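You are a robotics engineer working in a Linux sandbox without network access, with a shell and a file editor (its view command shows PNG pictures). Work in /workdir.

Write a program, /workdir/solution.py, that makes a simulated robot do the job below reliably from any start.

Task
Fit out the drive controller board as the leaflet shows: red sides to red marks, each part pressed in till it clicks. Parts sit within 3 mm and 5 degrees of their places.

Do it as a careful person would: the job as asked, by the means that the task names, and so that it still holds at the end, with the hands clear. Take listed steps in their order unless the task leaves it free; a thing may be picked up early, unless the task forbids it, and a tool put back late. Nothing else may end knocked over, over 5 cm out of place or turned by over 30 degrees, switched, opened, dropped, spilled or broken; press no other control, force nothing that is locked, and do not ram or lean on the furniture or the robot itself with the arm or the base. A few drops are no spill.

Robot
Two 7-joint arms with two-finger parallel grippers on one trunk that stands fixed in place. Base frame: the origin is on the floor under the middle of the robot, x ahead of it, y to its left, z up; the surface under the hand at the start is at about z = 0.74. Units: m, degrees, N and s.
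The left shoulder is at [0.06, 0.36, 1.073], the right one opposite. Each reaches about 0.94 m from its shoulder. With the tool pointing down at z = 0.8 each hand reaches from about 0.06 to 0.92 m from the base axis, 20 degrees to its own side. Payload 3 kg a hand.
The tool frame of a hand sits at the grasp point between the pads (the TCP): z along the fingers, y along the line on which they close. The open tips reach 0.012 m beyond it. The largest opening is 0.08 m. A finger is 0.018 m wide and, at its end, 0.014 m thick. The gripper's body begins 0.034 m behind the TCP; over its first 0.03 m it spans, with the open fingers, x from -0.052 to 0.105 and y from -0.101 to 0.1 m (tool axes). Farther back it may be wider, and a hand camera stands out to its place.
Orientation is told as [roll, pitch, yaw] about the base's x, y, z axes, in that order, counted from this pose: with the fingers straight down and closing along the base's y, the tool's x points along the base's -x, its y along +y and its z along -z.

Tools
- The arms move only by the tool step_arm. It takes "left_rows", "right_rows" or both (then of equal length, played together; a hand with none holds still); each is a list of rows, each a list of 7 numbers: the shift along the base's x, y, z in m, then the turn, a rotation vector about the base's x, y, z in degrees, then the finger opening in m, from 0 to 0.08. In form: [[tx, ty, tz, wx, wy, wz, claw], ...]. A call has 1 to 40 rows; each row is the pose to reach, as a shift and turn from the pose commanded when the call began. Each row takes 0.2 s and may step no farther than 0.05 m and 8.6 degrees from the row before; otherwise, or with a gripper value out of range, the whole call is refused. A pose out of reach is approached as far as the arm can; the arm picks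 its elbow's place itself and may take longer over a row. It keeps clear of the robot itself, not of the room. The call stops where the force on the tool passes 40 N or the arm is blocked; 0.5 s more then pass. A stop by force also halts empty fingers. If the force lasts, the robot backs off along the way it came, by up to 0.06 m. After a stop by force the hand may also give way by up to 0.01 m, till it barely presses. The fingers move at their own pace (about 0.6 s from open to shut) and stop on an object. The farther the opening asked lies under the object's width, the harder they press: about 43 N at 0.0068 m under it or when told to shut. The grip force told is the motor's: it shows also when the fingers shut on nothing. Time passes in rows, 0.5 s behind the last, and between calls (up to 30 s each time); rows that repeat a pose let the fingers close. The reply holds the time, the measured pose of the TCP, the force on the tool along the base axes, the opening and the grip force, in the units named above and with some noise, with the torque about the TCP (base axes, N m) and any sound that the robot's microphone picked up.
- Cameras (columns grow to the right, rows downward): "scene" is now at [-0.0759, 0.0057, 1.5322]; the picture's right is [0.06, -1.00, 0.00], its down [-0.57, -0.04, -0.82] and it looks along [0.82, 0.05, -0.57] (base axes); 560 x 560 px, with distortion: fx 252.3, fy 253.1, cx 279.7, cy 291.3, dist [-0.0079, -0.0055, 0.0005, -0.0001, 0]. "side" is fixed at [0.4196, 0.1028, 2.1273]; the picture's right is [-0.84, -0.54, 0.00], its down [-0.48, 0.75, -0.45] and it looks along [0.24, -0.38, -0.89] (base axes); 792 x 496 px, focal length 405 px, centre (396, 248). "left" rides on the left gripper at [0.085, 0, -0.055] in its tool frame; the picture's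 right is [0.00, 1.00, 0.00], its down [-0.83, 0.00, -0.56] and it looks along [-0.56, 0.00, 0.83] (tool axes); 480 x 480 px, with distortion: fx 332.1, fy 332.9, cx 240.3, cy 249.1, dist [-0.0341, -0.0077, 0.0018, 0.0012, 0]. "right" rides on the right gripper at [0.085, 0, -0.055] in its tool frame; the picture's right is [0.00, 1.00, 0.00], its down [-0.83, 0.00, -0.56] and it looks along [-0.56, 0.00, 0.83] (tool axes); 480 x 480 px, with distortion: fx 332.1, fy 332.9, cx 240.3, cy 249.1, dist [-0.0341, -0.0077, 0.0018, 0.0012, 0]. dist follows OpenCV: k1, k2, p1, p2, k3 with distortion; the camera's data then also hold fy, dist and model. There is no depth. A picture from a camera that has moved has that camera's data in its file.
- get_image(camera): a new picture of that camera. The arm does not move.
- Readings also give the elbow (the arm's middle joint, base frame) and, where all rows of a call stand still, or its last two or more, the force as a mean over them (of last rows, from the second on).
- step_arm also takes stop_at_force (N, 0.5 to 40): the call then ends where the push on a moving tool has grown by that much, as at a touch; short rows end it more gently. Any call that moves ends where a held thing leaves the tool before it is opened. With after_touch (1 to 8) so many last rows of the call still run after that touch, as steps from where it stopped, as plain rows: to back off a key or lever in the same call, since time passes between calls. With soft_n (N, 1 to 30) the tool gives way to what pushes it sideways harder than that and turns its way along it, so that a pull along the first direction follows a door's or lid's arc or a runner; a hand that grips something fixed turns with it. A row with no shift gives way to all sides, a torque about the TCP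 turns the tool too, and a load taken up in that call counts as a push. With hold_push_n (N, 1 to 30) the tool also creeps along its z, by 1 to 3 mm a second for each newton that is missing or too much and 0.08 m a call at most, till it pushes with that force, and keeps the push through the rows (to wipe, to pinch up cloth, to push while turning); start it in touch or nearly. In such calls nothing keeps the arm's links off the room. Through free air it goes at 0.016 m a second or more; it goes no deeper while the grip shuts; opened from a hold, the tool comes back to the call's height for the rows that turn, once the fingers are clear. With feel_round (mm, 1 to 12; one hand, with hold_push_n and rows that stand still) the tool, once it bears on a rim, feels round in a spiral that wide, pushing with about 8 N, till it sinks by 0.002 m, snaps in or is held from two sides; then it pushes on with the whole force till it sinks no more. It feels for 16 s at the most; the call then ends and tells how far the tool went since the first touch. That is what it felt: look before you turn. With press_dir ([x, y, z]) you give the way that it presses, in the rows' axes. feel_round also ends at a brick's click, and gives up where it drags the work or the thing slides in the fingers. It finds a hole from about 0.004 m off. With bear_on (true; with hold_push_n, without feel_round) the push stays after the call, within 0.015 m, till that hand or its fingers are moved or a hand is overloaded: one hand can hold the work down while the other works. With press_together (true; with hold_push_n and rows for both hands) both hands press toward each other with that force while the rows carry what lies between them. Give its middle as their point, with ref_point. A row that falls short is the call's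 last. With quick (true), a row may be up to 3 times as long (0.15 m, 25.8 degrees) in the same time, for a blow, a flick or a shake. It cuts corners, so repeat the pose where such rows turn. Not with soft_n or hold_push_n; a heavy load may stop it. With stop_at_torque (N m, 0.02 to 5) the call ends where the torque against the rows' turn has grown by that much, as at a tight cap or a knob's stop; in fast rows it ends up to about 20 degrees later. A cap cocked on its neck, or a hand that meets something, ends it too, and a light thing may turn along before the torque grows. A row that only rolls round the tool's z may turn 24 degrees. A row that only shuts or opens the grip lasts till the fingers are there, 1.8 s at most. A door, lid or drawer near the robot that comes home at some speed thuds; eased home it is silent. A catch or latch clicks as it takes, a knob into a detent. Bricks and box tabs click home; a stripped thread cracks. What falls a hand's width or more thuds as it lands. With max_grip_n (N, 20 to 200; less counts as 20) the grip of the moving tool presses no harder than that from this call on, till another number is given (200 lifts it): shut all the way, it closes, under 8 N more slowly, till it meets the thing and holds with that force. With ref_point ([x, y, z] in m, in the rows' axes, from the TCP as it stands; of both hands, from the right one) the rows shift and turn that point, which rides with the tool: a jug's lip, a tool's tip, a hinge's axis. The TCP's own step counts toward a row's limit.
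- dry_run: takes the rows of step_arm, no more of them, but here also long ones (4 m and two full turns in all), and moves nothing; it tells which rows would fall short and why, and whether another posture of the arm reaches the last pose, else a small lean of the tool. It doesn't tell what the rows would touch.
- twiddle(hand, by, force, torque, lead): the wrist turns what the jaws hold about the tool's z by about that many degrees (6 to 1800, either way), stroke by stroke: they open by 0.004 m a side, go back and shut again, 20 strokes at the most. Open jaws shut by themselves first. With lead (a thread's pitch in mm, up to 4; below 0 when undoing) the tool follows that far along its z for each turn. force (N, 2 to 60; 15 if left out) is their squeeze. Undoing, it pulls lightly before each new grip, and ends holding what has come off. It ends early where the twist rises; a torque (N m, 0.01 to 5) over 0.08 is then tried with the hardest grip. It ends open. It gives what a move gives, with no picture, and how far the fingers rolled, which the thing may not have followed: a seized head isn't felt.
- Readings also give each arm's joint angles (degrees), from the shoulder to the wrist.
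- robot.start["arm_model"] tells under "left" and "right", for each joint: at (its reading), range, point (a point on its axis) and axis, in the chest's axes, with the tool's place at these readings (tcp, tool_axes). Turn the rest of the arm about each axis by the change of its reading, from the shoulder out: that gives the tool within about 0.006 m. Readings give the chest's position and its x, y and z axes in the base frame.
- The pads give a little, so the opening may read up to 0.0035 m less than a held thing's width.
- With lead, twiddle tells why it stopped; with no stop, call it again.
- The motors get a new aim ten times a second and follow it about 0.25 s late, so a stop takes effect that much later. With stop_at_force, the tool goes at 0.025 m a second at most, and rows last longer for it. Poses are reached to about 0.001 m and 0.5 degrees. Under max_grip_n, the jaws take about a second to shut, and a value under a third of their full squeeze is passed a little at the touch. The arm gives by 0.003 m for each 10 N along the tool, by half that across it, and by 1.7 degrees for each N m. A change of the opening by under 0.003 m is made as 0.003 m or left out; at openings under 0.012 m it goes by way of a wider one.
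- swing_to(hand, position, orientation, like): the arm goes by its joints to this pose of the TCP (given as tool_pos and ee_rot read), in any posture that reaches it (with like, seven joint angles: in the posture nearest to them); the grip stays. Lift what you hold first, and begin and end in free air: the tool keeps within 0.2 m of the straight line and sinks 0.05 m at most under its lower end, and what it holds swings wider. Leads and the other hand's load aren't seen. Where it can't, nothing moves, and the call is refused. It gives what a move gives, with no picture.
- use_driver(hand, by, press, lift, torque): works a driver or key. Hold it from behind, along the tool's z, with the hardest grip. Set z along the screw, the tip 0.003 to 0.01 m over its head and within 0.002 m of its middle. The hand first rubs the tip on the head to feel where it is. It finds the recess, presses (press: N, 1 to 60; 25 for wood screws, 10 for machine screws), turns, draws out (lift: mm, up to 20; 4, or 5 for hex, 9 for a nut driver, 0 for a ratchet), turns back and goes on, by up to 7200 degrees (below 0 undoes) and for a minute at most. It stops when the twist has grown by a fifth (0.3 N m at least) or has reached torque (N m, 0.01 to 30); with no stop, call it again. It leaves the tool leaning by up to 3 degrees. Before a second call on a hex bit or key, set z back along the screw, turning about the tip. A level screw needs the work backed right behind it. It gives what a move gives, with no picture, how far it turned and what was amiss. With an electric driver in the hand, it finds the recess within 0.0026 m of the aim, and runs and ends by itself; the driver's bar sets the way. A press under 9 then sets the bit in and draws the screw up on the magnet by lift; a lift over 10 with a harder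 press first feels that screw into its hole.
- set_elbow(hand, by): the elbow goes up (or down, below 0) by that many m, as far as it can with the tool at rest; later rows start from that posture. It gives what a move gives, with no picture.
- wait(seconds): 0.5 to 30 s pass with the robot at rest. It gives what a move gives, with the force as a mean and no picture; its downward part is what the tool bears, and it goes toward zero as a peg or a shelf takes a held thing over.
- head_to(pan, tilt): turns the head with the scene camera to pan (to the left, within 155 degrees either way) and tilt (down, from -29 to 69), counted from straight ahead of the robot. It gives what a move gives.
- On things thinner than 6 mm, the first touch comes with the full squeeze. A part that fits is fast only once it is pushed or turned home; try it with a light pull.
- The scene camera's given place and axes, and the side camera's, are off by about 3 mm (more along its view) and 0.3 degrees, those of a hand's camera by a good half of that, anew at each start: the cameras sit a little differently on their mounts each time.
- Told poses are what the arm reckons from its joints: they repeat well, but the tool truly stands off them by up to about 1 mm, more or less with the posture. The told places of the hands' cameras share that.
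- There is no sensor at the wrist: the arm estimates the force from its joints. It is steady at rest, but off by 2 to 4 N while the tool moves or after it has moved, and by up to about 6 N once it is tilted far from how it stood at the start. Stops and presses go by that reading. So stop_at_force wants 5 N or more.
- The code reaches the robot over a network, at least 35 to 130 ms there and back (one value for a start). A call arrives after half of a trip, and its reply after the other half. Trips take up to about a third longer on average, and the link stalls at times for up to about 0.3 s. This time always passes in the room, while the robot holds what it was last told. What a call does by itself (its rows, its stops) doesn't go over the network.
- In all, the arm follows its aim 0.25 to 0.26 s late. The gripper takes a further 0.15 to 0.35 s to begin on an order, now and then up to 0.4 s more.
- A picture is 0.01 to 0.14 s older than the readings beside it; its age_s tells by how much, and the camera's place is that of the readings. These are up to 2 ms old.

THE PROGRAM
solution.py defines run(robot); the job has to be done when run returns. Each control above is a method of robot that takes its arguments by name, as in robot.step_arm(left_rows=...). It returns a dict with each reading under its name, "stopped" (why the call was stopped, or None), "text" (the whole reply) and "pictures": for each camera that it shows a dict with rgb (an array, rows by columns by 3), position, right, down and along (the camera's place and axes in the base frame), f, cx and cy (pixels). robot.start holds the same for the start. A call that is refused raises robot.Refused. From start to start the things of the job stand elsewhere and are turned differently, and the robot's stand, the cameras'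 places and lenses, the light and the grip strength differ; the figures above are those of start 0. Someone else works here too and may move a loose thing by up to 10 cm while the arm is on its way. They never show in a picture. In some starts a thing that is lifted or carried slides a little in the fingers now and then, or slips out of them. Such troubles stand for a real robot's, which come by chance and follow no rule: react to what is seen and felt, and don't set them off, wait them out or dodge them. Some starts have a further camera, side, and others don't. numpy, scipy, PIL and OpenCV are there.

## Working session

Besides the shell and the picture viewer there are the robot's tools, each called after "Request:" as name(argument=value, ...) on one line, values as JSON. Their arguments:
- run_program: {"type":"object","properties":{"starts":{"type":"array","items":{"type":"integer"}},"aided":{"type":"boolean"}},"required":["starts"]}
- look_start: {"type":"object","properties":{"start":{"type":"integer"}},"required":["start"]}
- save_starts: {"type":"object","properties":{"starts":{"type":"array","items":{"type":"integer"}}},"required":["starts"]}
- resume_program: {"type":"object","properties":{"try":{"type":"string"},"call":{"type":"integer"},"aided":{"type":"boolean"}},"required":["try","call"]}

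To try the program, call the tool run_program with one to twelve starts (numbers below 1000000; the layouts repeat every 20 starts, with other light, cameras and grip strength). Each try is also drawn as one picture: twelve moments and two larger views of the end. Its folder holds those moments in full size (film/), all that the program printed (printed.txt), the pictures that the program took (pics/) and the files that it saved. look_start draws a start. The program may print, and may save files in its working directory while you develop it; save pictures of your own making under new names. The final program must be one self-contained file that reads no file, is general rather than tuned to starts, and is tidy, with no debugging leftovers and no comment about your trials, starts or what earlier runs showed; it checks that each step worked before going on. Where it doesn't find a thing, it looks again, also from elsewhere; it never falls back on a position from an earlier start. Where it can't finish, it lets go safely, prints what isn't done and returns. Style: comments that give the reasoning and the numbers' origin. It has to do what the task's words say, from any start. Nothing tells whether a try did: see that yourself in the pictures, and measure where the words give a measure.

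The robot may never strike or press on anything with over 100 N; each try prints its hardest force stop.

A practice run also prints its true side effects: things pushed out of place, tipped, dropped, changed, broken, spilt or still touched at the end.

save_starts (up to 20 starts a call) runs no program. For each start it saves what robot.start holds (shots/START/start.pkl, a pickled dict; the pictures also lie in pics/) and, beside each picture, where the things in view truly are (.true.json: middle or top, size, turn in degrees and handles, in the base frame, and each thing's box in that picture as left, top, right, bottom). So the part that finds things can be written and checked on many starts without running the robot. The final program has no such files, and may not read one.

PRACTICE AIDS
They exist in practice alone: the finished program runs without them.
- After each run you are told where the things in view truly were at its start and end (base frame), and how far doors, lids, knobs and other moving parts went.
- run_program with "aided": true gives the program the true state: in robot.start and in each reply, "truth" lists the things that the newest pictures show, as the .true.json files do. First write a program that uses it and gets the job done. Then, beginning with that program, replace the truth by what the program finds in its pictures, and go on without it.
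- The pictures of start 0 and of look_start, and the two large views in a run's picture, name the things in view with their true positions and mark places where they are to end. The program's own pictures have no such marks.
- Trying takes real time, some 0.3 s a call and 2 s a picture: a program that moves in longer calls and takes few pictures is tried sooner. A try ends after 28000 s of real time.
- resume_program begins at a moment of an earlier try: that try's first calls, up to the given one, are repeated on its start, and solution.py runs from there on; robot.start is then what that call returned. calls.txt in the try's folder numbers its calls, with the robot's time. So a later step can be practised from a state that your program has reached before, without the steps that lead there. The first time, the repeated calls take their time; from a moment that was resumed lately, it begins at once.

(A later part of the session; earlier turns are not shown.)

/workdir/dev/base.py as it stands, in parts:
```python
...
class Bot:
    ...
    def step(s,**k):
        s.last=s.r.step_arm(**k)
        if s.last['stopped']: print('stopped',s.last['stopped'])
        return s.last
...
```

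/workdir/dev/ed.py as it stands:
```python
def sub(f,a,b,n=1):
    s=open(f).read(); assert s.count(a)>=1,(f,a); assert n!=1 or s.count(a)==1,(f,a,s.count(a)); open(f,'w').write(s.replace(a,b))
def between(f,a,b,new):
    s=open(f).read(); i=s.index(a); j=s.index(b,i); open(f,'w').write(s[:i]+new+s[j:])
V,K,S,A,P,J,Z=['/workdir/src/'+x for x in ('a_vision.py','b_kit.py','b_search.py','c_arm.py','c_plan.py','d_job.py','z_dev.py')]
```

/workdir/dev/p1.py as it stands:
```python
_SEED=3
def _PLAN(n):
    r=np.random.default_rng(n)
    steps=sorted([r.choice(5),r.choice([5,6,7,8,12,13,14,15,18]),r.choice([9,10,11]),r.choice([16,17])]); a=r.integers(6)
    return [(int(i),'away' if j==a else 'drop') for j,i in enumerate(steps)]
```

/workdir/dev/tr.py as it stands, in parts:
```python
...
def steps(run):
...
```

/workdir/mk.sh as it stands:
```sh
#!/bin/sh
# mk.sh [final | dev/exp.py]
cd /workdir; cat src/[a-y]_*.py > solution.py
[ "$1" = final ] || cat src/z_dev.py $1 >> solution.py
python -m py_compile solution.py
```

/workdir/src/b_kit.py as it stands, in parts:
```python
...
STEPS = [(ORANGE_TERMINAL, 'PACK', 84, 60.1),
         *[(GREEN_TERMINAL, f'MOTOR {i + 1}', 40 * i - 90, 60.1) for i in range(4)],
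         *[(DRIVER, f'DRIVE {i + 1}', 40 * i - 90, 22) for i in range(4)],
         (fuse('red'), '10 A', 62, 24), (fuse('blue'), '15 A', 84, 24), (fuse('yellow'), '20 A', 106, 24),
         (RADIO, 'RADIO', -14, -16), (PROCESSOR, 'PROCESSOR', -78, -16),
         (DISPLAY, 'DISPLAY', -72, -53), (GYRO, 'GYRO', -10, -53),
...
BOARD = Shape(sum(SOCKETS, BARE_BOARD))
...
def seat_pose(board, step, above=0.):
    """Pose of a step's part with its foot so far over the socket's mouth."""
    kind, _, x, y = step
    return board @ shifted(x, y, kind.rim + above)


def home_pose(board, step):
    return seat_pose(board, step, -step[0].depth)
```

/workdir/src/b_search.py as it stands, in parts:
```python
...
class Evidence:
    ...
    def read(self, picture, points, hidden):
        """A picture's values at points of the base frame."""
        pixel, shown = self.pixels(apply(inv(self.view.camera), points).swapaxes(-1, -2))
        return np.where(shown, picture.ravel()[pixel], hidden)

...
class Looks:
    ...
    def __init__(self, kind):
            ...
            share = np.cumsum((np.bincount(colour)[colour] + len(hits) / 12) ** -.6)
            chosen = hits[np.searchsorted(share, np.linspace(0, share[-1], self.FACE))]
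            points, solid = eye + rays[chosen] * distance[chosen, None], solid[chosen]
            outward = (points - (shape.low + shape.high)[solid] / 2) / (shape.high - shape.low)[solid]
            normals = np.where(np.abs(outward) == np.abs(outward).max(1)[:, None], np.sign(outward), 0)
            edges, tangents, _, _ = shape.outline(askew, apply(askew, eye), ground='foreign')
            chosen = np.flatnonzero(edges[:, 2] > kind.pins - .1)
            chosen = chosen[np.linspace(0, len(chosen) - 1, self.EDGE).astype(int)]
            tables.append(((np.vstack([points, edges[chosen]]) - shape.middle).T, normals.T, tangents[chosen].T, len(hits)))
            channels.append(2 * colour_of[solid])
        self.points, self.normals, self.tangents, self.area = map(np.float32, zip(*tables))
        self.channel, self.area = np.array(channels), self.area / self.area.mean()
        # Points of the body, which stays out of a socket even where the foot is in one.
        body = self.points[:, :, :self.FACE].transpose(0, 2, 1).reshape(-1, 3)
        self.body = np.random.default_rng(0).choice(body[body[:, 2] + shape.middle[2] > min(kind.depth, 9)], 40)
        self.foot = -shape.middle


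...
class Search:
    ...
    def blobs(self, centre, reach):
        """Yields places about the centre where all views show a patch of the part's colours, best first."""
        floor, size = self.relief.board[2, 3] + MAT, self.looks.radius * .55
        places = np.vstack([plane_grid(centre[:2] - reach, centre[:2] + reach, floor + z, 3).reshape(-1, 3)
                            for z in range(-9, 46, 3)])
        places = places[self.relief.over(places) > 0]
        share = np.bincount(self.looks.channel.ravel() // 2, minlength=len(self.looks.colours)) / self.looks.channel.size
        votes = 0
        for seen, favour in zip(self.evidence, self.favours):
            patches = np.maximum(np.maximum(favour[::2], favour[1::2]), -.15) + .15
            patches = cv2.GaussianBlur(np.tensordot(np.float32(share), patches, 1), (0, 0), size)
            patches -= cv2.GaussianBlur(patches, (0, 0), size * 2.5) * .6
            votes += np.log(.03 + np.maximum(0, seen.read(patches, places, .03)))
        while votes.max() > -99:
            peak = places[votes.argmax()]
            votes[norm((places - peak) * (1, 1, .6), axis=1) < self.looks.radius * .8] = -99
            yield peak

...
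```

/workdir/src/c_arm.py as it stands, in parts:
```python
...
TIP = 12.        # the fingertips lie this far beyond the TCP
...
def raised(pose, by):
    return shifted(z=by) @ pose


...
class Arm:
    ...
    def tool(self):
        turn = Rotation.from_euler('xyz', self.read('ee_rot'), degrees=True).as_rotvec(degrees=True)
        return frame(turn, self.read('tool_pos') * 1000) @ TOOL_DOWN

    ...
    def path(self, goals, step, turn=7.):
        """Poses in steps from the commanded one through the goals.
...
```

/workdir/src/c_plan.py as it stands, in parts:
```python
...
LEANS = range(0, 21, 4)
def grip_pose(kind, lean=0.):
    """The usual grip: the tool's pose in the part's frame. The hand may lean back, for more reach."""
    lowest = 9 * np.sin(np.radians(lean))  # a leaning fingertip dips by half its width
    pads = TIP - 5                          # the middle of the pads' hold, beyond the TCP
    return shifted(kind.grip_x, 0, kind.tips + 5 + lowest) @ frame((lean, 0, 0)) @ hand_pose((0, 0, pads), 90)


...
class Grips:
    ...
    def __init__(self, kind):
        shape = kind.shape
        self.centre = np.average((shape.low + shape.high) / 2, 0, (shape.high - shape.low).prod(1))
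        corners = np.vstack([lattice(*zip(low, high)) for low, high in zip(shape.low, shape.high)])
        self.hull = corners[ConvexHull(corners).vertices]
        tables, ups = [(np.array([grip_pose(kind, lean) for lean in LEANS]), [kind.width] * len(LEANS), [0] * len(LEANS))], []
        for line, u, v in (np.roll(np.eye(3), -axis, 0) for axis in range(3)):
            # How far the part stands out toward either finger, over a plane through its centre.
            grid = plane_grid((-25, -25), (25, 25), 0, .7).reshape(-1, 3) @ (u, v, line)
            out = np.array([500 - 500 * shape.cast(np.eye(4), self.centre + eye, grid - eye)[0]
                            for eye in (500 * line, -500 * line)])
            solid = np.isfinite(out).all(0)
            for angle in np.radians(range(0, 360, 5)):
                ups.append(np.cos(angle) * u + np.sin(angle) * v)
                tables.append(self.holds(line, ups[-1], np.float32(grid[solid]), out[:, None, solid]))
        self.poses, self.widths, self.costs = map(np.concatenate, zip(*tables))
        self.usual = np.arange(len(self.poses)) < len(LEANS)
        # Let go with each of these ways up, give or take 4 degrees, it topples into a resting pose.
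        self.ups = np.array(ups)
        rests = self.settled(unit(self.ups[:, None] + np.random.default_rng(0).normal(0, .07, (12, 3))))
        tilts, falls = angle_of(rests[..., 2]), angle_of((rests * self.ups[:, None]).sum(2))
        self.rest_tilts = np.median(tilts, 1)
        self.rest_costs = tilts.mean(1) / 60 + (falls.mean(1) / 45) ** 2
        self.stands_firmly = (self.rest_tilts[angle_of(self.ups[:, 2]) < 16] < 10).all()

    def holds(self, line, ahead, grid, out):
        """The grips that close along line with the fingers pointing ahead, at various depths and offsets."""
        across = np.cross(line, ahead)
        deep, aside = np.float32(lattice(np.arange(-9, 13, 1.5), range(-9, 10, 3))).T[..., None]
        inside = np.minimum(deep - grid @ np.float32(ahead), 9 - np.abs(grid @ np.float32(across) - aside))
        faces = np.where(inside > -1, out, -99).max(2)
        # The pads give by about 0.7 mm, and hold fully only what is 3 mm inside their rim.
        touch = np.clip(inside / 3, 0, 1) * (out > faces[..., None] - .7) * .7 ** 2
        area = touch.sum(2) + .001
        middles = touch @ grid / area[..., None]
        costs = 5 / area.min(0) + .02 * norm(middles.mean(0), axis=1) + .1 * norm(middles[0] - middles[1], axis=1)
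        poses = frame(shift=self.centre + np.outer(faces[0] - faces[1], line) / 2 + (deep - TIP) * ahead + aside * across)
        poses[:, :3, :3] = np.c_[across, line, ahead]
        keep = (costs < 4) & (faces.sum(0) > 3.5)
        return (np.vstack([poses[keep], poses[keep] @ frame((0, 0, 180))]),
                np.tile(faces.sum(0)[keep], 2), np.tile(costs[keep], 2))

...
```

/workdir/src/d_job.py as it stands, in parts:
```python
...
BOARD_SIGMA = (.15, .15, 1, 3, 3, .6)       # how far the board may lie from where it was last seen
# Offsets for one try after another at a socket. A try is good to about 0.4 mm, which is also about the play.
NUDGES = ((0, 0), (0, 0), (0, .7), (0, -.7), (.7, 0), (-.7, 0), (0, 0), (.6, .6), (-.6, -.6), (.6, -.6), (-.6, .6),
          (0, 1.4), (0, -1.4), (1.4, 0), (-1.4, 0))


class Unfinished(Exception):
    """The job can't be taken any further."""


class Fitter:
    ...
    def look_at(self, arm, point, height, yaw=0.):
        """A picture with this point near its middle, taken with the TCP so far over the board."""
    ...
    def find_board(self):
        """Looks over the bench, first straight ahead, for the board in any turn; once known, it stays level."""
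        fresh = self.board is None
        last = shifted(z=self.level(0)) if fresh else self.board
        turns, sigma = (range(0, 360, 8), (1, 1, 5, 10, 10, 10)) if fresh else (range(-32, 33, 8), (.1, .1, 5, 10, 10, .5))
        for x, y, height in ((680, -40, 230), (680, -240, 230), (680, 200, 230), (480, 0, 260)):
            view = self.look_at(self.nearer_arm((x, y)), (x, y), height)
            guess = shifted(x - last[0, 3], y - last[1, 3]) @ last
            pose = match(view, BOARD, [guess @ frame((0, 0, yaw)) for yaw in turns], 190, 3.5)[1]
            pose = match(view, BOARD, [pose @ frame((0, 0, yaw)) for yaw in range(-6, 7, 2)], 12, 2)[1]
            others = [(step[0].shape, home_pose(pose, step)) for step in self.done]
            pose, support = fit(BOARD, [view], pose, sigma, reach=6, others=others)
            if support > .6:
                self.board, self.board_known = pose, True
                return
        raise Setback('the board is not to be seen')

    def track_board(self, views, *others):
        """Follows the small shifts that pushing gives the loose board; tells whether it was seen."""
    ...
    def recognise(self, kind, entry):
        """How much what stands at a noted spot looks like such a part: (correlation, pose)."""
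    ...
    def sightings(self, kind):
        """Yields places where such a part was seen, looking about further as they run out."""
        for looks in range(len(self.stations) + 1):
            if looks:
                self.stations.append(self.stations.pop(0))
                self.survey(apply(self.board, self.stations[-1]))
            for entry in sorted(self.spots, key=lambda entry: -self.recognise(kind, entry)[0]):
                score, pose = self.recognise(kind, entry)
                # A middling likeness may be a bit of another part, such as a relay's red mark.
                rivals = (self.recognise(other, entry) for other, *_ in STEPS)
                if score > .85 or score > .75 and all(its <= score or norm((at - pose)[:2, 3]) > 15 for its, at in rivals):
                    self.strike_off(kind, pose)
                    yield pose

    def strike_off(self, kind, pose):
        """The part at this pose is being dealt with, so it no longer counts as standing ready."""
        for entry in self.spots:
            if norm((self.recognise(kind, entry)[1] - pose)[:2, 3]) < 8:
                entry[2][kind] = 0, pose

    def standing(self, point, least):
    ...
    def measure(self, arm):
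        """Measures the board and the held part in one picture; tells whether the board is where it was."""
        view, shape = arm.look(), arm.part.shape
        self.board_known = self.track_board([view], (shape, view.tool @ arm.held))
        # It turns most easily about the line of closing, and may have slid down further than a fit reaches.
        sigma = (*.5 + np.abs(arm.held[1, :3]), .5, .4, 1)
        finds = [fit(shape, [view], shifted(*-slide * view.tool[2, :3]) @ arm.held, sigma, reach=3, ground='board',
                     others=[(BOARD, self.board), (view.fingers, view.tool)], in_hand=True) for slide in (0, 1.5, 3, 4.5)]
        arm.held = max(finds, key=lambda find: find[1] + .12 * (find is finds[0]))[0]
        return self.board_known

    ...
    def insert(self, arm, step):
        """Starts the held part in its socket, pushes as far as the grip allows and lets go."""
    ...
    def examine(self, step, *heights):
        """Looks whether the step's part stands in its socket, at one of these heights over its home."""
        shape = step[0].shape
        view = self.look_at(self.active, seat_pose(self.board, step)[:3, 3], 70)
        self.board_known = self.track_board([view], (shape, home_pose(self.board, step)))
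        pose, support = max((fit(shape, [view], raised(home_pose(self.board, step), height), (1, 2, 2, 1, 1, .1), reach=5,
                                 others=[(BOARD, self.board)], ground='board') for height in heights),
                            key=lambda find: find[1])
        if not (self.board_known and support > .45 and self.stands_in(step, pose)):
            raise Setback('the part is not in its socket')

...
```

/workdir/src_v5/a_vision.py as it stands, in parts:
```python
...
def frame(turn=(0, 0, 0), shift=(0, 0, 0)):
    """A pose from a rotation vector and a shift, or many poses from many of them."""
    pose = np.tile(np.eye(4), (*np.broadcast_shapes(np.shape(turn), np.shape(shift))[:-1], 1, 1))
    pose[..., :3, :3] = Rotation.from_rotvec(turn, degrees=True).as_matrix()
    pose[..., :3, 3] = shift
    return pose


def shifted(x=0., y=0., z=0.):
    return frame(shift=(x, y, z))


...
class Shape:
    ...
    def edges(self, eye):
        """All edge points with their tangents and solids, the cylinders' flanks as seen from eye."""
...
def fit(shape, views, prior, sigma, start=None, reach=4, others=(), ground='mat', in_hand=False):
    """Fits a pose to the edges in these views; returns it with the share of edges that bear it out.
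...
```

View /tmp/a.png

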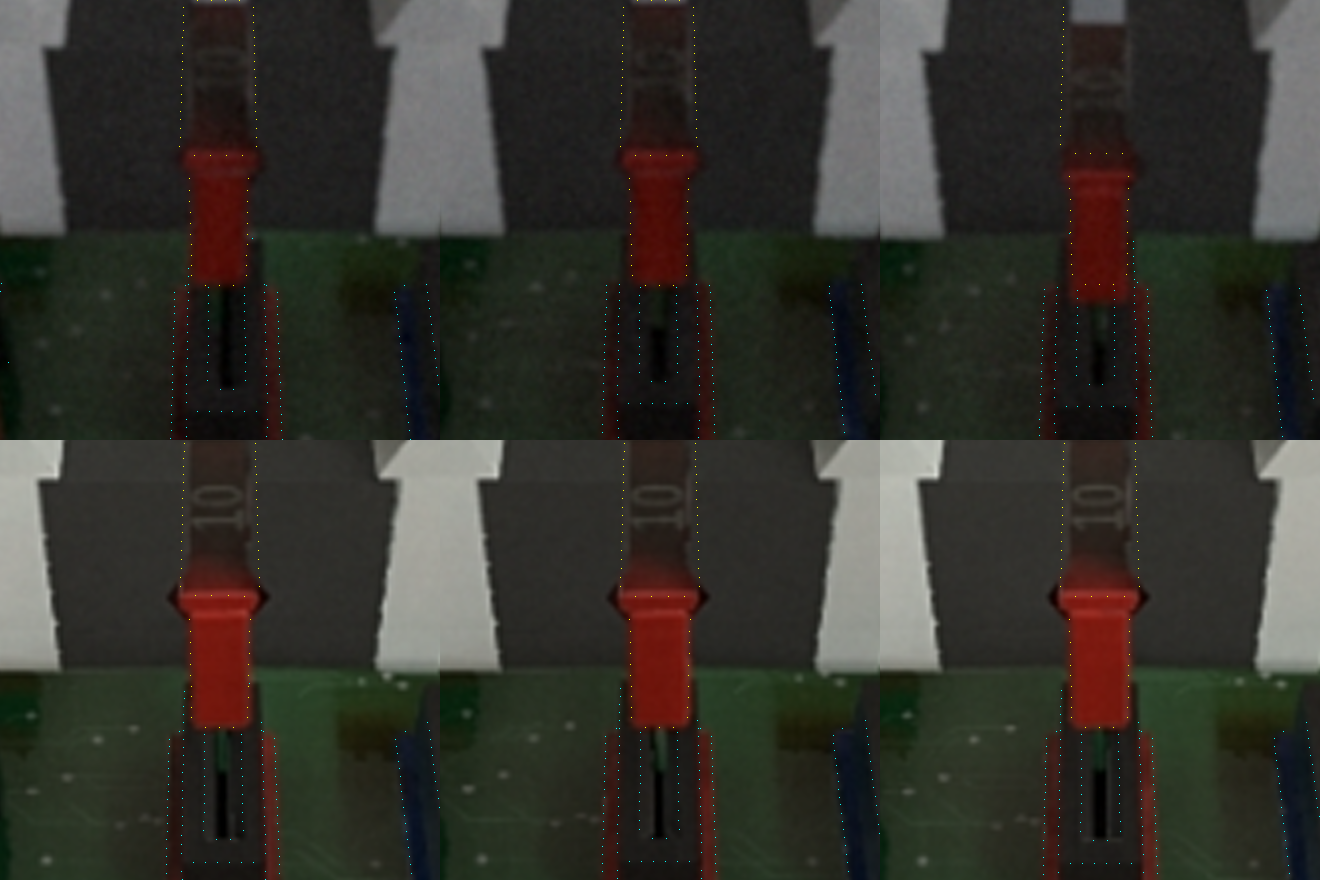

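```bash
cd /workdir && cat > /tmp/t12.py <<'E'
import sys,re,glob; sys.path.insert(0,'/workdir/dev')
from tr import steps
import collections
R=collections.defaultdict(list)
for d in sorted(glob.glob('/workdir/runs/01[028]_*')):
    run=d.split('/')[-1]
    for s in steps(run):
        if '{' in s: continue
        n=len(re.findall(r'L+ ',s.split('#')[1])); R[re.sub(r' \d$','',s.split(' #')[0])].append((n,run[-2:].strip('t')))
for k,v in R.items(): print(k,len(v),' '.join('%dx@%s'%x for x in v if x[0]>1))
E
python /tmp/t12.py; for s in 66 67 56 57 58 59; do awk '/===== 10 A/,/===== RADIO/' runs/018_start$s/trace.txt | grep "FIT.*fuse pick\|close_on<pick\|FIT.*fuse measure" | awk '/pick<adv/{a=$0} /close_on<pick/{c=$0; f=1} /measure/{if(f){split(a,p,"at \\["); split(c,q,"pos \\["); split($0,r,"at \\["); printf "%s fit %s | tool %s | held %s ;  ",$2,substr(p[2],1,7),substr(q[2],1,6),substr(r[2],1,18); f=0}}'; echo; done; sed -n '/^def fit/,/^def [a-eg-z]/p' src/a_vision.py | head -60
```

```text
PACK 21 2x@67
MOTOR 81 4x@12 4x@12 2x@17 2x@17 4x@8 4x@8 4x@23 2x@56 2x@56 2x@60
DRIVE 77 6x@15 2x@15 2x@15 2x@17 4x@66 2x@66
10 A 18 4x@25 4x@65 4x@66 13x@67
15 A 17 
20 A 19 2x@66 2x@67
RADIO 18 3x@7 2x@8
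PROCESSOR 18 
DISPLAY 19 
GYRO 17 
RELAY 36 
SPEED 19 
red fit  824.43 | tool  824.6 | held  0.12 -0.11 21.74] ;  blue fit  825.21 | tool  826.2 | held  0.76 -0.09 21.67] ;  yellow fit  825.22 | tool  826.5 | held  0.91 -0.1  21.97] ;  
red fit  822.92 | tool  822.7 | held -0.65  0.03 21.64] ;  blue fit  825.06 | tool  824.6 | held -0.84 -0.06 21.93] ;  yellow fit  824.55 | tool  824.3 | held -0.49 -0.03 22.77] ;  
red fit  824.79 | tool  824.5 | held -0.25 -0.01 22.13] ;  blue fit  824.04 | tool  823.7 | held  0.01 -0.03 22.12] ;  yellow fit  823.97 | tool  824.  | held  0.15 -0.07 22.29] ;  
red fit  824.65 | tool  824.6 | held  0.41 -0.08 20.95] ;  blue fit  824.73 | tool  824.9 | held  0.12 -0.1  21.14] ;  yellow fit  824.71 | tool  824.9 | held  0.01 -0.05 21.67] ;  
red fit  824.29 | tool  823.8 | held -0.11  0.01 21.17] ;  blue fit  824.28 | tool  823.9 | held -0.18  0.01 21.74] ;  yellow fit  824.46 | tool  824.3 | held -0.38 -0.01 22.03] ;  
red fit  823.92 | tool  824.  | held  0.06  0.02 22.25] ;  blue fit  824.15 | tool  823.7 | held -0.23 -0.03 21.71] ;  yellow fit  824.12 | tool  823.9 | held -0.16  0.02 22.49] ;  
def fit(shape, views, prior, sigma, start=None, reach=4, others=(), ground='mat', in_hand=False):
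    """Fits a pose to the edges in these views; returns it with the share of edges that bear it out.

    sigma tells how well the prior is known: three turns, three shifts, in the shape's axes. With
    in_hand, poses are in the tool's frame. An edge is found to about half a pixel, but some thirty
    points along it err alike, so each counts as if it were good to three pixels.
    """
    pose, support = (prior if start is None else start), 0.
    stiffness = np.diag((3 / np.array(sigma, float)) ** 2)
    for k, span in enumerate(np.maximum(2, reach * np.array([1, .8, .6, .5, .4, 0, 0]))):
        worlds = [view.tool @ pose if in_hand else pose for view in views]
        if k % 3 == 0 and k < 6:
            edges = [visible_edges(view, shape, world, others, ground) for view, world in zip(views, worlds)]
        strayed = inv(prior) @ pose
        normal, right = stiffness.copy(), -stiffness @ np.r_[turn_of(strayed), strayed[:3, 3]]
        found = [[]]
        for view, world, (points, tangents, across, step) in zip(views, worlds, edges):
            if not len(points):
                continue
            pixels = view.project(apply(world, points))
            slopes = np.stack([view.project(apply(world, points + axis / 100)) - pixels for axis in np.eye(3)], 2) * 100
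            normals = np.einsum('nij,nj->ni', slopes, tangents)[:, ::-1] * (1, -1)
            normals *= (np.sign(np.einsum('nij,nj,ni->n', slopes, across, normals)) / norm(normals, axis=1))[:, None]
            offset, clear = edge_offsets(view, pixels, normals, step, span)
            weight = clear / (1 + (offset / (.45 * span)) ** 2) ** 2
            pull = np.einsum('nij,ni->nj', slopes, normals)
            jacobian = np.c_[np.radians(np.cross(points, pull)), pull]
            normal += jacobian.T @ (jacobian * weight[:, None])
            right += jacobian.T @ (weight * offset)
            found.append((clear > .1) & (np.abs(offset) < 1))
        change = np.linalg.solve(normal, right)
        pose = pose @ frame(change[:3], change[3:])
        support = np.concatenate(found).sum() / max(20, sum(map(len, found)))
    return pose, support
```

```bash
cd /workdir && cp -r src src_v6 && sed -n 1,60p src/a_vision.py && awk 'length>120{print FILENAME":"FNR": "length}' src/[a-y]*.py; python -m pyflakes --version 2>/dev/null; grep -n -i "start\b\|trial\|earlier\|run " src/[a-y]*.py | grep "#\|\"\"\"" | cut -c1-170
```

```text
"""Fits out the drive controller board as its leaflet shows.

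Board and parts are modelled as coloured boxes and cylinders. A model is found in a
hand camera's picture by correlation and then fitted to the picture's edges. Each
part is measured again in the fingers, in one picture with its socket, set onto the
socket lightly and only pressed once it is felt to go in. A part that slips out is
searched for in any pose, stood up again on a bare spot of the board and then fitted.

Lengths are in mm, angles in degrees, forces in N. A pose is a 4 x 4 matrix.
"""
from contextlib import suppress
from dataclasses import dataclass
from functools import cache
from itertools import islice, product

import cv2
import numpy as np
from numpy.linalg import inv, norm
from scipy import ndimage
from scipy.optimize import least_squares
from scipy.spatial import ConvexHull
from scipy.spatial.transform import Rotation


# ------------------------------------------------------------------ poses

UP = np.array([0, 0, 1.])


def frame(turn=(0, 0, 0), shift=(0, 0, 0)):
    """A pose from a rotation vector and a shift, or many poses from many of them."""
    pose = np.tile(np.eye(4), (*np.broadcast_shapes(np.shape(turn), np.shape(shift))[:-1], 1, 1))
    pose[..., :3, :3] = Rotation.from_rotvec(turn, degrees=True).as_matrix()
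    pose[..., :3, 3] = shift
    return pose


def shifted(x=0., y=0., z=0.):
    return frame(shift=(x, y, z))


def turn_of(pose):
    return Rotation.from_matrix(pose[:3, :3]).as_rotvec(degrees=True)


def yaw_of(pose):
    return np.degrees(np.arctan2(pose[..., 1, 0] - pose[..., 0, 1], pose[..., 0, 0] + pose[..., 1, 1]))


def tilt_of(pose):
    return angle_of(pose[..., 2, 2])


def angle_of(cosine):
    return np.degrees(np.arccos(np.clip(cosine, -1, 1)))


def apply(pose, points):
    """Points carried by a pose; by many poses, a set of points for each."""
    shift = pose[:3, 3] if pose.ndim == 2 else pose[..., None, :3, 3]
src/b_search.py:180: 124
src/b_search.py:248: 121
src/c_plan.py:35: 126
src/c_plan.py:66: 122
src/d_job.py:102: 123
src/d_job.py:211: 123
src/d_job.py:225: 121
src/d_job.py:390: 122
src/d_job.py:460: 122
src/c_plan.py:99:    """Weighs the ways to take a stray part and either start it in its socket or lay it down better.
src/d_job.py:202:        """Yields places where such a part was seen, looking about further as they run out."""
```

```bash
cd /workdir && sed -n 1,62p src/b_kit.py; sed -n 78,97p src/b_kit.py; sed -n 113,125p src/b_kit.py
```

```text
# ------------------------------------------------------------------ the kit
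# Sizes were measured in close pictures. A part's origin is the middle of its foot, the board's the
# middle of its top; x runs to the right and y away from someone who reads the board's print.

PITCH = 2.54       # of header pins
HEADER_TOP = 8.2
MAT = -17.         # the mat's level under the board's top
BENCH = -28.       # and the bench's


@dataclass(eq=False)
class Kind:
    name: str
    shape: Shape
    socket: list          # solids of its socket, about the socket's middle
    rim: float            # height of the socket's mouth over the board
    depth: float          # how far the foot goes into it
    lead: float           # how far it goes in before the contacts hold it up
    width: float          # between the faces that are gripped, along x
    tips: float           # height of the fingertips over the foot when gripped
    press_at: tuple       # (x, z) of the spot on top that takes a push
    grip_x: float = 0.    # middle between the gripped faces
    room: float = 99.     # how far it goes in before the fingertips meet the socket
    pins: float = 0.      # length of pins that are too fine to search by
    pad: Shape = None     # the foam that it is stored in
    raised: float = 0.    # height of its foot over the mat in that foam
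    period: float = 360.  # turn after which it is the same again


def module(name, colour, length, depth, pins, rows, fittings, press_at, **grip):
    """A small circuit board on two rows of pins. The red row is the near one."""
    solids = [box(colour, 0, 0, length, depth, 8.4, 10.1), box('red', 0, 1.25 - depth / 2, length, 2.5, 10.1, 10.12)]
    socket = []
    for y, row_colour, traits in ((-rows / 2, 'red', ()), (rows / 2, 'black', ('vague',))):
        solids.append(box(row_colour, 0, y, pins * PITCH, PITCH, 6, 8.4))
        solids += [box('gold', (i - (pins - 1) / 2) * PITCH, y, .7, .7, 0, 6, *traits) for i in range(pins)]
        socket.append(box(row_colour, 0, y, pins * PITCH + 1.9, 4.15, 0, HEADER_TOP))
    # The thin edge has to lie well inside the pads, or they squeeze it out.
    grip = {'width': length, 'tips': 4., **grip}
    return Kind(name, Shape(solids + fittings), socket, HEADER_TOP, 6., 1.2, press_at=press_at, pins=6., **grip)


def foam(width, depth, height):
    """One part's share of a foam strip."""
    return Shape([box('black', 0, 0, width, depth, -2, height)])


def terminal(colour, ways):
    width = ways * 5.08 + .8
    solids = [box(colour, 0, 1.6, width, 12.4, 7.5, 19.7), box('red', 0, -2.95, width - .6, 3.55, 15.1, 19.8),
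              box(colour, 0, 0, width - 1, 7, 0, 7.5)]
    for x in (np.arange(ways) - (ways - 1) / 2) * 5.08:  # a screw on top and a hole in the back for each wire
        solids += [box('steel', x, 2.2, 3.55, 3.55, 19.7, 19.9, 'round'),
                   box('black', x, 7.8, 3.2, .1, 11.2, 14.8, 'vague')]
    socket = [box(colour, 0, 0, width + 3.9, 10.8, 0, 8.5), box('red', 0, -6.3, width + 3.9, 1.85, 0, 7.8),
              box('black', 0, 0, width + 1.3, 8, 8.5, 8.52, 'vague')]
    return Kind(f'{colour} terminal block', Shape(solids), socket, 8.5, 7.5, 6., width, 11., (0, 19.7),
                pad=foam(42, 24, 7.), raised=1.)


RADIO = module('radio', 'black', 33.9, 21.8, 8, 19.2,
               [box('dark', -4.1, 0, 17.9, 14.8, 10.1, 13.08, 'vague'), box('steel', -4.1, 0, 17.9, 14.8, 13.08, 13.1),
                *[box('gold', 9.3 + 1.5 * i, 0, .8, 15, 10.1, 10.12, 'vague') for i in range(4)]], (0, 13.1))
DISPLAY = module('display', 'teal', 40.1, 25.8, 6, 23.25, [box('black', 0, 0, 33.9, 18.9, 10.1, 12.9)], (0, 12.9))
GYRO = module('gyro', 'white', 22.05, 17.9, 8, 15.2,
              [box('black', 0, 0, 5, 5, 10.1, 11.1), box('orange', 7, .9, 3.3, 5.9, 10.1, 12.5)], (0, 12.5), room=3.5)
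GREEN_TERMINAL, ORANGE_TERMINAL = terminal('green', 4), terminal('orange', 3)
RELAY = Kind('relay', Shape([box('grey', 0, 0, 22.45, 15.1, 9.4, 34), box('red', -8.5, 0, 4.1, 12.9, 34, 34.02),
                             box('grey', -7, 0, .9, 11, 0, 9.4, 'vague'), box('grey', 7, 0, .9, 6.5, 0, 9.4, 'vague')]),
             [box('red', -7.05, 0, 14.1, 20.15, 0, 10.85), box('dark', 7.05, 0, 14.1, 20.15, 0, 10.85),
              box('black', -7, 0, 2.6, 13.2, 10.85, 10.87), box('black', 7, 0, 2.6, 8.8, 10.85, 10.87)],
             10.85, 8.6, 2., 22.5, 18., (0, 34), pad=foam(30, 25, 9.3), raised=2.)
KNOB = Kind('knob', Shape([box('black', 0, 0, 19, 19, 0, 16, 'round'), box('steel', 0, 0, 15, 15, 16, 16.25, 'round')]),
            [box('grey', 0, 0, 12.6, 12.6, 0, 5.48, 'vague'), box('steel', 0, 0, 12.6, 12.6, 5.48, 5.5),
             box('grey', 0, 0, 5.5, 5.5, 5.5, 20.5, 'round', 'vague')],
            20.5, 11.8, 10., 19., 4., (0, 16.25), period=1.)

# The leaflet's steps in their order: (kind, label, x, y on the board).
STEPS = [(ORANGE_TERMINAL, 'PACK', 84, 60.1),
         *[(GREEN_TERMINAL, f'MOTOR {i + 1}', 40 * i - 90, 60.1) for i in range(4)],

def seat_pose(board, step, above=0.):
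    """Pose of a step's part with its foot so far over the socket's mouth."""
    kind, _, x, y = step
    return board @ shifted(x, y, kind.rim + above)


def home_pose(board, step):
    return seat_pose(board, step, -step[0].depth)
```

```bash
cd /workdir && python - <<'E'
exec(open('/workdir/dev/ed.py').read())
sub(S,'''            tables.append(((np.vstack([points, edges[chosen]]) - shape.middle).T, normals.T, tangents[chosen].T, len(hits)))
''','''            points = np.vstack([points, edges[chosen]]) - shape.middle
            tables.append((points.T, normals.T, tangents[chosen].T, len(hits)))
''')
sub(S,'''        share = np.bincount(self.looks.channel.ravel() // 2, minlength=len(self.looks.colours)) / self.looks.channel.size
''','''        colours = self.looks.channel.ravel() // 2
        share = np.bincount(colours, minlength=len(self.looks.colours)) / colours.size
''')
sub(P,'''        tables, ups = [(np.array([grip_pose(kind, lean) for lean in LEANS]), [kind.width] * len(LEANS), [0] * len(LEANS))], []
''','''        usual = np.array([grip_pose(kind, lean) for lean in LEANS])
        tables, ups = [(usual, [kind.width] * len(usual), [0] * len(usual))], []
''')
sub(P,'''        poses = frame(shift=self.centre + np.outer(faces[0] - faces[1], line) / 2 + (deep - TIP) * ahead + aside * across)
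''','''        between = self.centre + np.outer(faces[0] - faces[1], line) / 2
        poses = frame(shift=between + (deep - TIP) * ahead + aside * across)
''')
sub(J,'''        turns, sigma = (range(0, 360, 8), (1, 1, 5, 10, 10, 10)) if fresh else (range(-32, 33, 8), (.1, .1, 5, 10, 10, .5))
''','''        turns = range(0, 360, 8) if fresh else range(-32, 33, 8)
        sigma = (1, 1, 5, 10, 10, 10) if fresh else (.1, .1, 5, 10, 10, .5)
''')
sub(J,'''                rivals = (self.recognise(other, entry) for other, *_ in STEPS)
                if score > .85 or score > .75 and all(its <= score or norm((at - pose)[:2, 3]) > 15 for its, at in rivals):
''','''                rivals = (self.recognise(other, entry) for other, *_ in STEPS)
                beaten = (its > score and norm((at - pose)[:2, 3]) <= 15 for its, at in rivals)
                if score > .85 or score > .75 and not any(beaten):
''')
sub(J,'''        for entry in self.spots:
            if norm(entry[1] - point) < 170:
                kind = max((step[0] for step in STEPS[len(self.done):]), key=lambda each: self.recognise(each, entry)[0])
''','''        kinds = [step[0] for step in STEPS[len(self.done):]]
        for entry in self.spots:
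            if norm(entry[1] - point) < 170:
                kind = max(kinds, key=lambda each: self.recognise(each, entry)[0])
''')
sub(J,'''        finds = [fit(shape, [view], shifted(*-slide * view.tool[2, :3]) @ arm.held, sigma, reach=3, ground='board',
                     others=[(BOARD, self.board), (view.fingers, view.tool)], in_hand=True) for slide in (0, 1.5, 3, 4.5)]
''','''        others = [(BOARD, self.board), (view.fingers, view.tool)]
        finds = [fit(shape, [view], shifted(*-slide * view.tool[2, :3]) @ arm.held, sigma, reach=3, others=others,
                     ground='board', in_hand=True) for slide in (0, 1.5, 3, 4.5)]
''')
between(J,'''        shape = step[0].shape
        view = self.look_at(self.active, seat_pose''','        if not (self.board_known and support','''        shape = step[0].shape
        view = self.look_at(self.active, seat_pose(self.board, step)[:3, 3], 70)
        self.board_known = self.track_board([view], (shape, home_pose(self.board, step)))
        finds = [fit(shape, [view], raised(home_pose(self.board, step), height), (1, 2, 2, 1, 1, .1), reach=5,
                     others=[(BOARD, self.board)], ground='board') for height in heights]
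        pose, support = max(finds, key=lambda find: find[1])
''')
between(J,'# Offsets for one try','\n\nclass Unfinished','''# Offsets for one try after another at a socket. A try is good to about 0.4 mm, which is also about the play.
# The camera looks along y and judges that direction worst, so it is searched first and farther.
NUDGES = ((0, 0), (0, 0), (0, .7), (0, -.7), (.7, 0), (-.7, 0), (0, 1.4), (0, -1.4), (0, 0), (.6, .6), (-.6, -.6),
          (.6, -.6), (-.6, .6), (0, 2.1), (0, -2.1), (1.4, 0), (-1.4, 0))
''')
E
awk 'length>120{print FILENAME":"FNR": "length}' src/[a-y]*.py; sed -n 62,300p src/a_vision.py
```

```text
def turned(pose, turn, about):
    """The pose turned about a point, both given in the base frame."""
    return frame(turn, about) @ frame(shift=-np.asarray(about, float)) @ pose


def unit(vectors):
    return vectors / np.maximum(norm(vectors, axis=-1, keepdims=True), 1e-9)


def wrap(angle, period=360):
    return (angle + period / 2) % period - period / 2


def lattice(*axes):
    return np.array(list(product(*axes)), float)


# ------------------------------------------------------------------ models

# Brightness and two colour differences. Brightness counts less, since shadow and glare change it.
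OPPONENT = np.array([[.2, .2, .2], [.707, -.707, 0], [.408, .408, -.816]], np.float32)
# Colours of upward faces as the hand cameras show them; upright faces are darker by SIDE_LIGHT.
COLOURS = {name: np.float32(rgb) @ OPPONENT.T for name, rgb in dict(
    red=(200, 40, 35), black=(35, 35, 35), dark=(60, 60, 60), grey=(125, 125, 125),
    steel=(165, 165, 160), white=(205, 205, 200), gold=(190, 150, 50), mat=(95, 100, 105),
    board=(30, 90, 45), green=(60, 165, 70), orange=(220, 110, 30), yellow=(210, 180, 35),
    blue=(35, 75, 170), navy=(25, 45, 115), purple=(100, 45, 135), teal=(25, 135, 140),
    foreign=(255, 120, 255)).items()}
SIDE_LIGHT = .6


def box(colour, x, y, width, depth, bottom, top, *traits):
    """One solid of a model. Traits: 'round' (a cylinder), 'vague' (its edges aren't used)."""
    return colour, (x - width / 2, y - depth / 2, bottom), (x + width / 2, y + depth / 2, top), traits


class Shape:
    """A model made of solids, with sample points along their edges."""

    def __init__(self, solids):
        self.colour = np.array([COLOURS[solid[0]] for solid in solids])
        self.low, self.high = (np.array([solid[i] for solid in solids], float) for i in (1, 2))
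        self.round = np.flatnonzero(['round' in solid[3] for solid in solids])
        self.sharp = np.flatnonzero(['vague' not in solid[3] for solid in solids])
        self.bounds = np.array([self.low.min(0), self.high.max(0)])
        self.middle = self.bounds.mean(0)
        self.corners = lattice(*self.bounds.T)
        self.fixed_edges = [edge for i in self.sharp for edge in self._edges_of(i)]

    def _edges_of(self, i):
        """Runs of (points, tangents, solid), a point each mm. A decal has only its top edges."""
        low, size = self.low[i], self.high[i] - self.low[i]
        levels = (1,) if size[2] < .3 else (0, 1)
        if i in self.round:
            angle = np.linspace(0, 2 * np.pi, int(np.pi * size[0]), endpoint=False)
            cos, sin = np.cos(angle), np.sin(angle)
            for z in levels:
                yield low + size * np.c_[.5 + cos / 2, .5 + sin / 2, z + 0 * cos], np.c_[-sin, cos, 0 * cos], i
            return
        for axis in np.flatnonzero(size > 1.5):
            count = max(1, int((size[axis] - 1) / (1 if size[axis] < 100 else 3)))
            first, second = (k for k in range(3) if k != axis)
            for a in (0, 1):
                for b in levels if second == 2 else (0, 1):
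                    share = np.empty((count, 3))
                    share[:, axis] = .5 + ((np.arange(count) + .5) / count - .5) * (1 - 1 / size[axis])
                    share[:, first], share[:, second] = a, b
                    yield low + size * share, np.tile(np.eye(3)[axis], (count, 1)), i

    def edges(self, eye):
        """All edge points with their tangents and solids, the cylinders' flanks as seen from eye."""
        runs = list(self.fixed_edges)
        for i in np.intersect1d(self.round, self.sharp):
            middle, size = (self.low[i] + self.high[i]) / 2, self.high[i] - self.low[i]
            away = eye[:2] - middle[:2]
            z = np.arange(self.low[i, 2] + 1, self.high[i, 2] - .5)
            for sign in (-1, 1) if len(z) and norm(away) > size[0] else ():
                angle = np.arctan2(away[1], away[0]) + sign * np.arccos(size[0] / 2 / norm(away))
                place = middle[:2] + size[0] / 2 * np.array([np.cos(angle), np.sin(angle)])
                runs.append((np.c_[np.tile(place, (len(z), 1)), z], np.tile([0, 0, 1.], (len(z), 1)), i))
        return (np.vstack([run[0] for run in runs]), np.vstack([run[1] for run in runs]),
                np.concatenate([np.full(len(run[0]), run[2]) for run in runs]))

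    def cast(self, pose, eye, rays):
        """For rays from eye (base frame): distance to the first hit (or inf), its solid and colour."""
        eye, rays = apply(inv(pose), eye), (rays @ pose[:3, :3]).astype(np.float32)
        rays[np.abs(rays) < 1e-9] = 1e-9
        ends = [(side - eye).astype(np.float32).T[:, :, None] / rays.T[:, None] for side in (self.low, self.high)]
        enter, leave = np.minimum(*ends), np.maximum(*ends)
        for i in self.round:
            offset = eye[:2] - (self.low[i, :2] + self.high[i, :2]) / 2
            a, b = (rays[:, :2] ** 2).sum(1), rays[:, :2] @ offset
            root = b * b - a * (offset @ offset - (self.high[i, 0] - self.low[i, 0]) ** 2 / 4)
            enter[:2, i] = np.where(root > 0, (-b - np.sqrt(np.abs(root))) / a, np.inf)
            leave[:2, i] = (-b + np.sqrt(np.abs(root))) / a
        distance = enter.max(0)
        distance[(distance > leave.min(0)) | (distance < 0)] = np.inf
        solid, each = distance.argmin(0), np.arange(len(rays))
        light = SIDE_LIGHT + (1 - SIDE_LIGHT) * np.abs(pose[2, enter[:, solid, each].argmax(0)])
        return distance[solid, each], solid, self.colour[solid] * light[:, None].astype(np.float32)

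    def outline(self, pose, eye, others=(), ground='mat'):
        """The edge points that can be seen from eye: (points, tangents, across, expected colour step)."""
        points, tangents, solids = self.edges(apply(inv(pose), eye))
        sight = apply(pose, points) - eye
        across = np.cross(unit(sight), tangents @ pose[:3, :3].T)
        lengthwise, across = norm(across, axis=1) < .25, unit(across)
        # A ray a quarter mm to either side of each point tells what meets at that edge.
        rays = unit(np.vstack([sight + across / 4, sight - across / 4]))
        distance, hit, colour = self.cast(pose, eye, rays)
        own = np.isfinite(distance) & (hit == np.tile(solids, 2))
        colour[np.isinf(distance)] = COLOURS[ground]
        for other, other_pose in others:
            nearer, _, other_colour = other.cast(other_pose, eye, rays)
            front = nearer < distance
            colour[front], distance[front], own[front] = other_colour[front], nearer[front], False
        step = np.subtract(*colour.reshape(2, -1, 3))
        keep = (np.abs(distance.reshape(2, -1).min(0) - norm(sight, axis=1)) < 1.2) & \
            own.reshape(2, -1).any(0) & (norm(step, axis=1) > 8) & ~lengthwise
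        return points[keep], tangents[keep], (across @ pose[:3, :3])[keep], step[keep]


def fingers(gap):
    """Both fingers as the camera sees them: tips of 18 x 14 mm and their shanks.

    They get a margin, except on the pads, which give and so leave a held part's edges in sight.
    """
    return Shape([box('black', 0, side * (gap / 2 + out), width, thick, back, tip, 'vague')
                  for side in (-1, 1)
                  for out, width, thick, back, tip in ((8.1, 20, 14.2, -11, 12.8), (13, 24, 18, -60, -5))])


# ------------------------------------------------------------------ pictures

class View:
    """A hand camera's picture, with the poses of the camera and the tool that go with it."""

    def __init__(self, picture, tool, mount, gap):
        self.image = picture['rgb'].astype(np.float32) @ OPPONENT.T
        self.focal = np.array([picture['f'], picture.get('fy', picture['f'])])
        self.centre = np.array([picture['cx'], picture['cy']])
        self.distortion = picture.get('dist', (0,) * 5)
        self.tool, self.camera, self.fingers = tool, tool @ mount, fingers(gap)
        self.eye = self.camera[:3, 3]

    def project(self, points):
        local = apply(inv(self.camera), points)
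        x, y = (local[..., i] / np.maximum(local[..., 2], 1) for i in (0, 1))
        k1, k2, p1, p2, k3 = self.distortion
        r2 = np.minimum(x * x + y * y, 2)  # the lens model folds back far outside the picture
        radial = 1 + r2 * (k1 + r2 * (k2 + r2 * k3))
        return self.centre + self.focal * np.stack([x * radial + 2 * p1 * x * y + p2 * (r2 + 2 * x * x),
                                                    y * radial + 2 * p2 * x * y + p1 * (r2 + 2 * y * y)], -1)

    def inside(self, pixels, margin=6):
        return ((pixels > margin) & (pixels < np.array(self.image.shape[1::-1]) - 1 - margin)).all(-1)

    def rays(self, points):
        return unit(points.reshape(-1, 3) - self.eye)

    def shows(self, points):
        """Which points lie in the picture and not behind a finger."""
        finger = self.fingers.cast(self.tool, self.eye, self.rays(points))[0].reshape(points.shape[:-1])
        return self.inside(self.project(points)) & (finger > norm(points - self.eye, axis=-1))

    def sample(self, pixels):
        return cv2.remap(self.image, pixels.astype(np.float32), None, cv2.INTER_CUBIC,
                         borderMode=cv2.BORDER_REPLICATE)


def plane_grid(low, high, z, cell):
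    x, y = np.meshgrid(*(np.arange(a, b, cell) for a, b in zip(low, high)), indexing='ij')
    return np.stack([x, y, np.full_like(x, z)], -1)


def paint(view, shape, pose, points, ground, others=()):
    """The colours that the camera should see toward these points, and where they are the shape's."""
    rays = view.rays(points)
    distance, _, colour = shape.cast(pose, view.eye, rays)
    own = np.isfinite(distance)
    colour[~own] = COLOURS[ground]
    for other, other_pose in others:
        nearer, _, other_colour = other.cast(other_pose, view.eye, rays)
        front = nearer < distance
        colour[front], distance[front], own[front] = other_colour[front], nearer[front], False
    return colour.reshape(points.shape), own.reshape(points.shape[:-1])


def match(view, shape, poses, radius, cell, ground='mat', pad=None):
    """Slides each of these poses up to radius over the level and returns (correlation, pose) of the best.

    Picture and model are both projected onto the level plane through the shape's middle. The
    model's picture takes in a rim of background, which holds the pad that it may stand in.
    """
    rim = 3
    z = apply(poses[0], shape.middle)[2]
    corners = np.vstack([apply(pose, shape.corners) for pose in poses]) - view.eye
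    outline = view.eye[:2] + corners[:, :2] * ((z - view.eye[2]) / np.minimum(corners[:, 2:], -10))
    steps = int(np.ceil(radius / cell))
    border = (steps + rim + 1) * cell
    whole = plane_grid(outline.min(0) - border, outline.max(0) + border, z, cell)
    inner = whole[steps:whole.shape[0] - steps, steps:whole.shape[1] - steps]
    seen = cv2.GaussianBlur(view.sample(view.project(whole)), (0, 0), .6)
    best = 0., poses[0]
    for pose in poses:
        colour, own = paint(view, shape, pose, inner, ground, [(pad, pose)] if pad else ())
        mask = cv2.dilate(own.astype(np.float32), np.ones((2 * rim + 1,) * 2, np.uint8))
        model = cv2.GaussianBlur(colour, (0, 0), .9)
        model = (model - (model * mask[..., None]).sum((0, 1)) / mask.sum()) * mask[..., None]
        sums = cv2.filter2D(np.dstack([seen, (seen ** 2).sum(2)]), -1, mask, anchor=(0, 0))
        sums = sums[:2 * steps + 1, :2 * steps + 1]
        spread = sums[..., 3] - (sums[..., :3] ** 2).sum(2) / mask.sum()
        # A likeness with under half of the model's contrast is grain or shading, so it is marked down.
        energy = (model ** 2).sum()
        score = cv2.matchTemplate(seen, model, cv2.TM_CCORR) / np.sqrt(energy * np.maximum(spread, energy / 4))
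        peak = np.unravel_index(score.argmax(), score.shape)
        if score[peak] > best[0]:
            best = float(score[peak]), shifted(*(np.array(peak) - steps) * cell) @ pose
    return best


def visible_edges(view, shape, pose, others, ground):
    """The shape's outline as far as it lies in the picture and clear of the fingers."""
    edges = shape.outline(pose, view.eye, others, ground)
    points, across = apply(pose, edges[0]), edges[2] @ pose[:3, :3].T
    keep = view.shows(points + across / 4) & view.shows(points - across / 4)
    return [each[keep] for each in edges]


def edge_offsets(view, pixels, normals, step, reach):
    """How far along its normal each edge really lies (pixels), and how clear it is (0 to 1)."""
    places = np.arange(-reach - 1.5, reach + 1.6, .5)
    line = pixels[:, None] + places[:, None] * normals[:, None]
    along = normals[:, None, ::-1] * (1, -1)
    contrast = norm(step, axis=1)[:, None]
    profile = (sum(view.sample(line + k * along) for k in (-1, 0, 1)) * (step / contrast)[:, None]).sum(2) / 3
    slope = (profile[:, 3:-1] - profile[:, 1:-3]) / 2 + (profile[:, 4:] - profile[:, :-4]) / 4
```

```bash
cd /workdir && sed -i 's/^_SEED=3/_SEED=4/' dev/p1.py && sed -i "s/'away' if j==a else 'drop'/'away' if j==a and a%2 else 'drop'/" dev/p1.py && ./mk.sh "dev/exp2.py dev/p1.py"
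```

```text
(no output)
```

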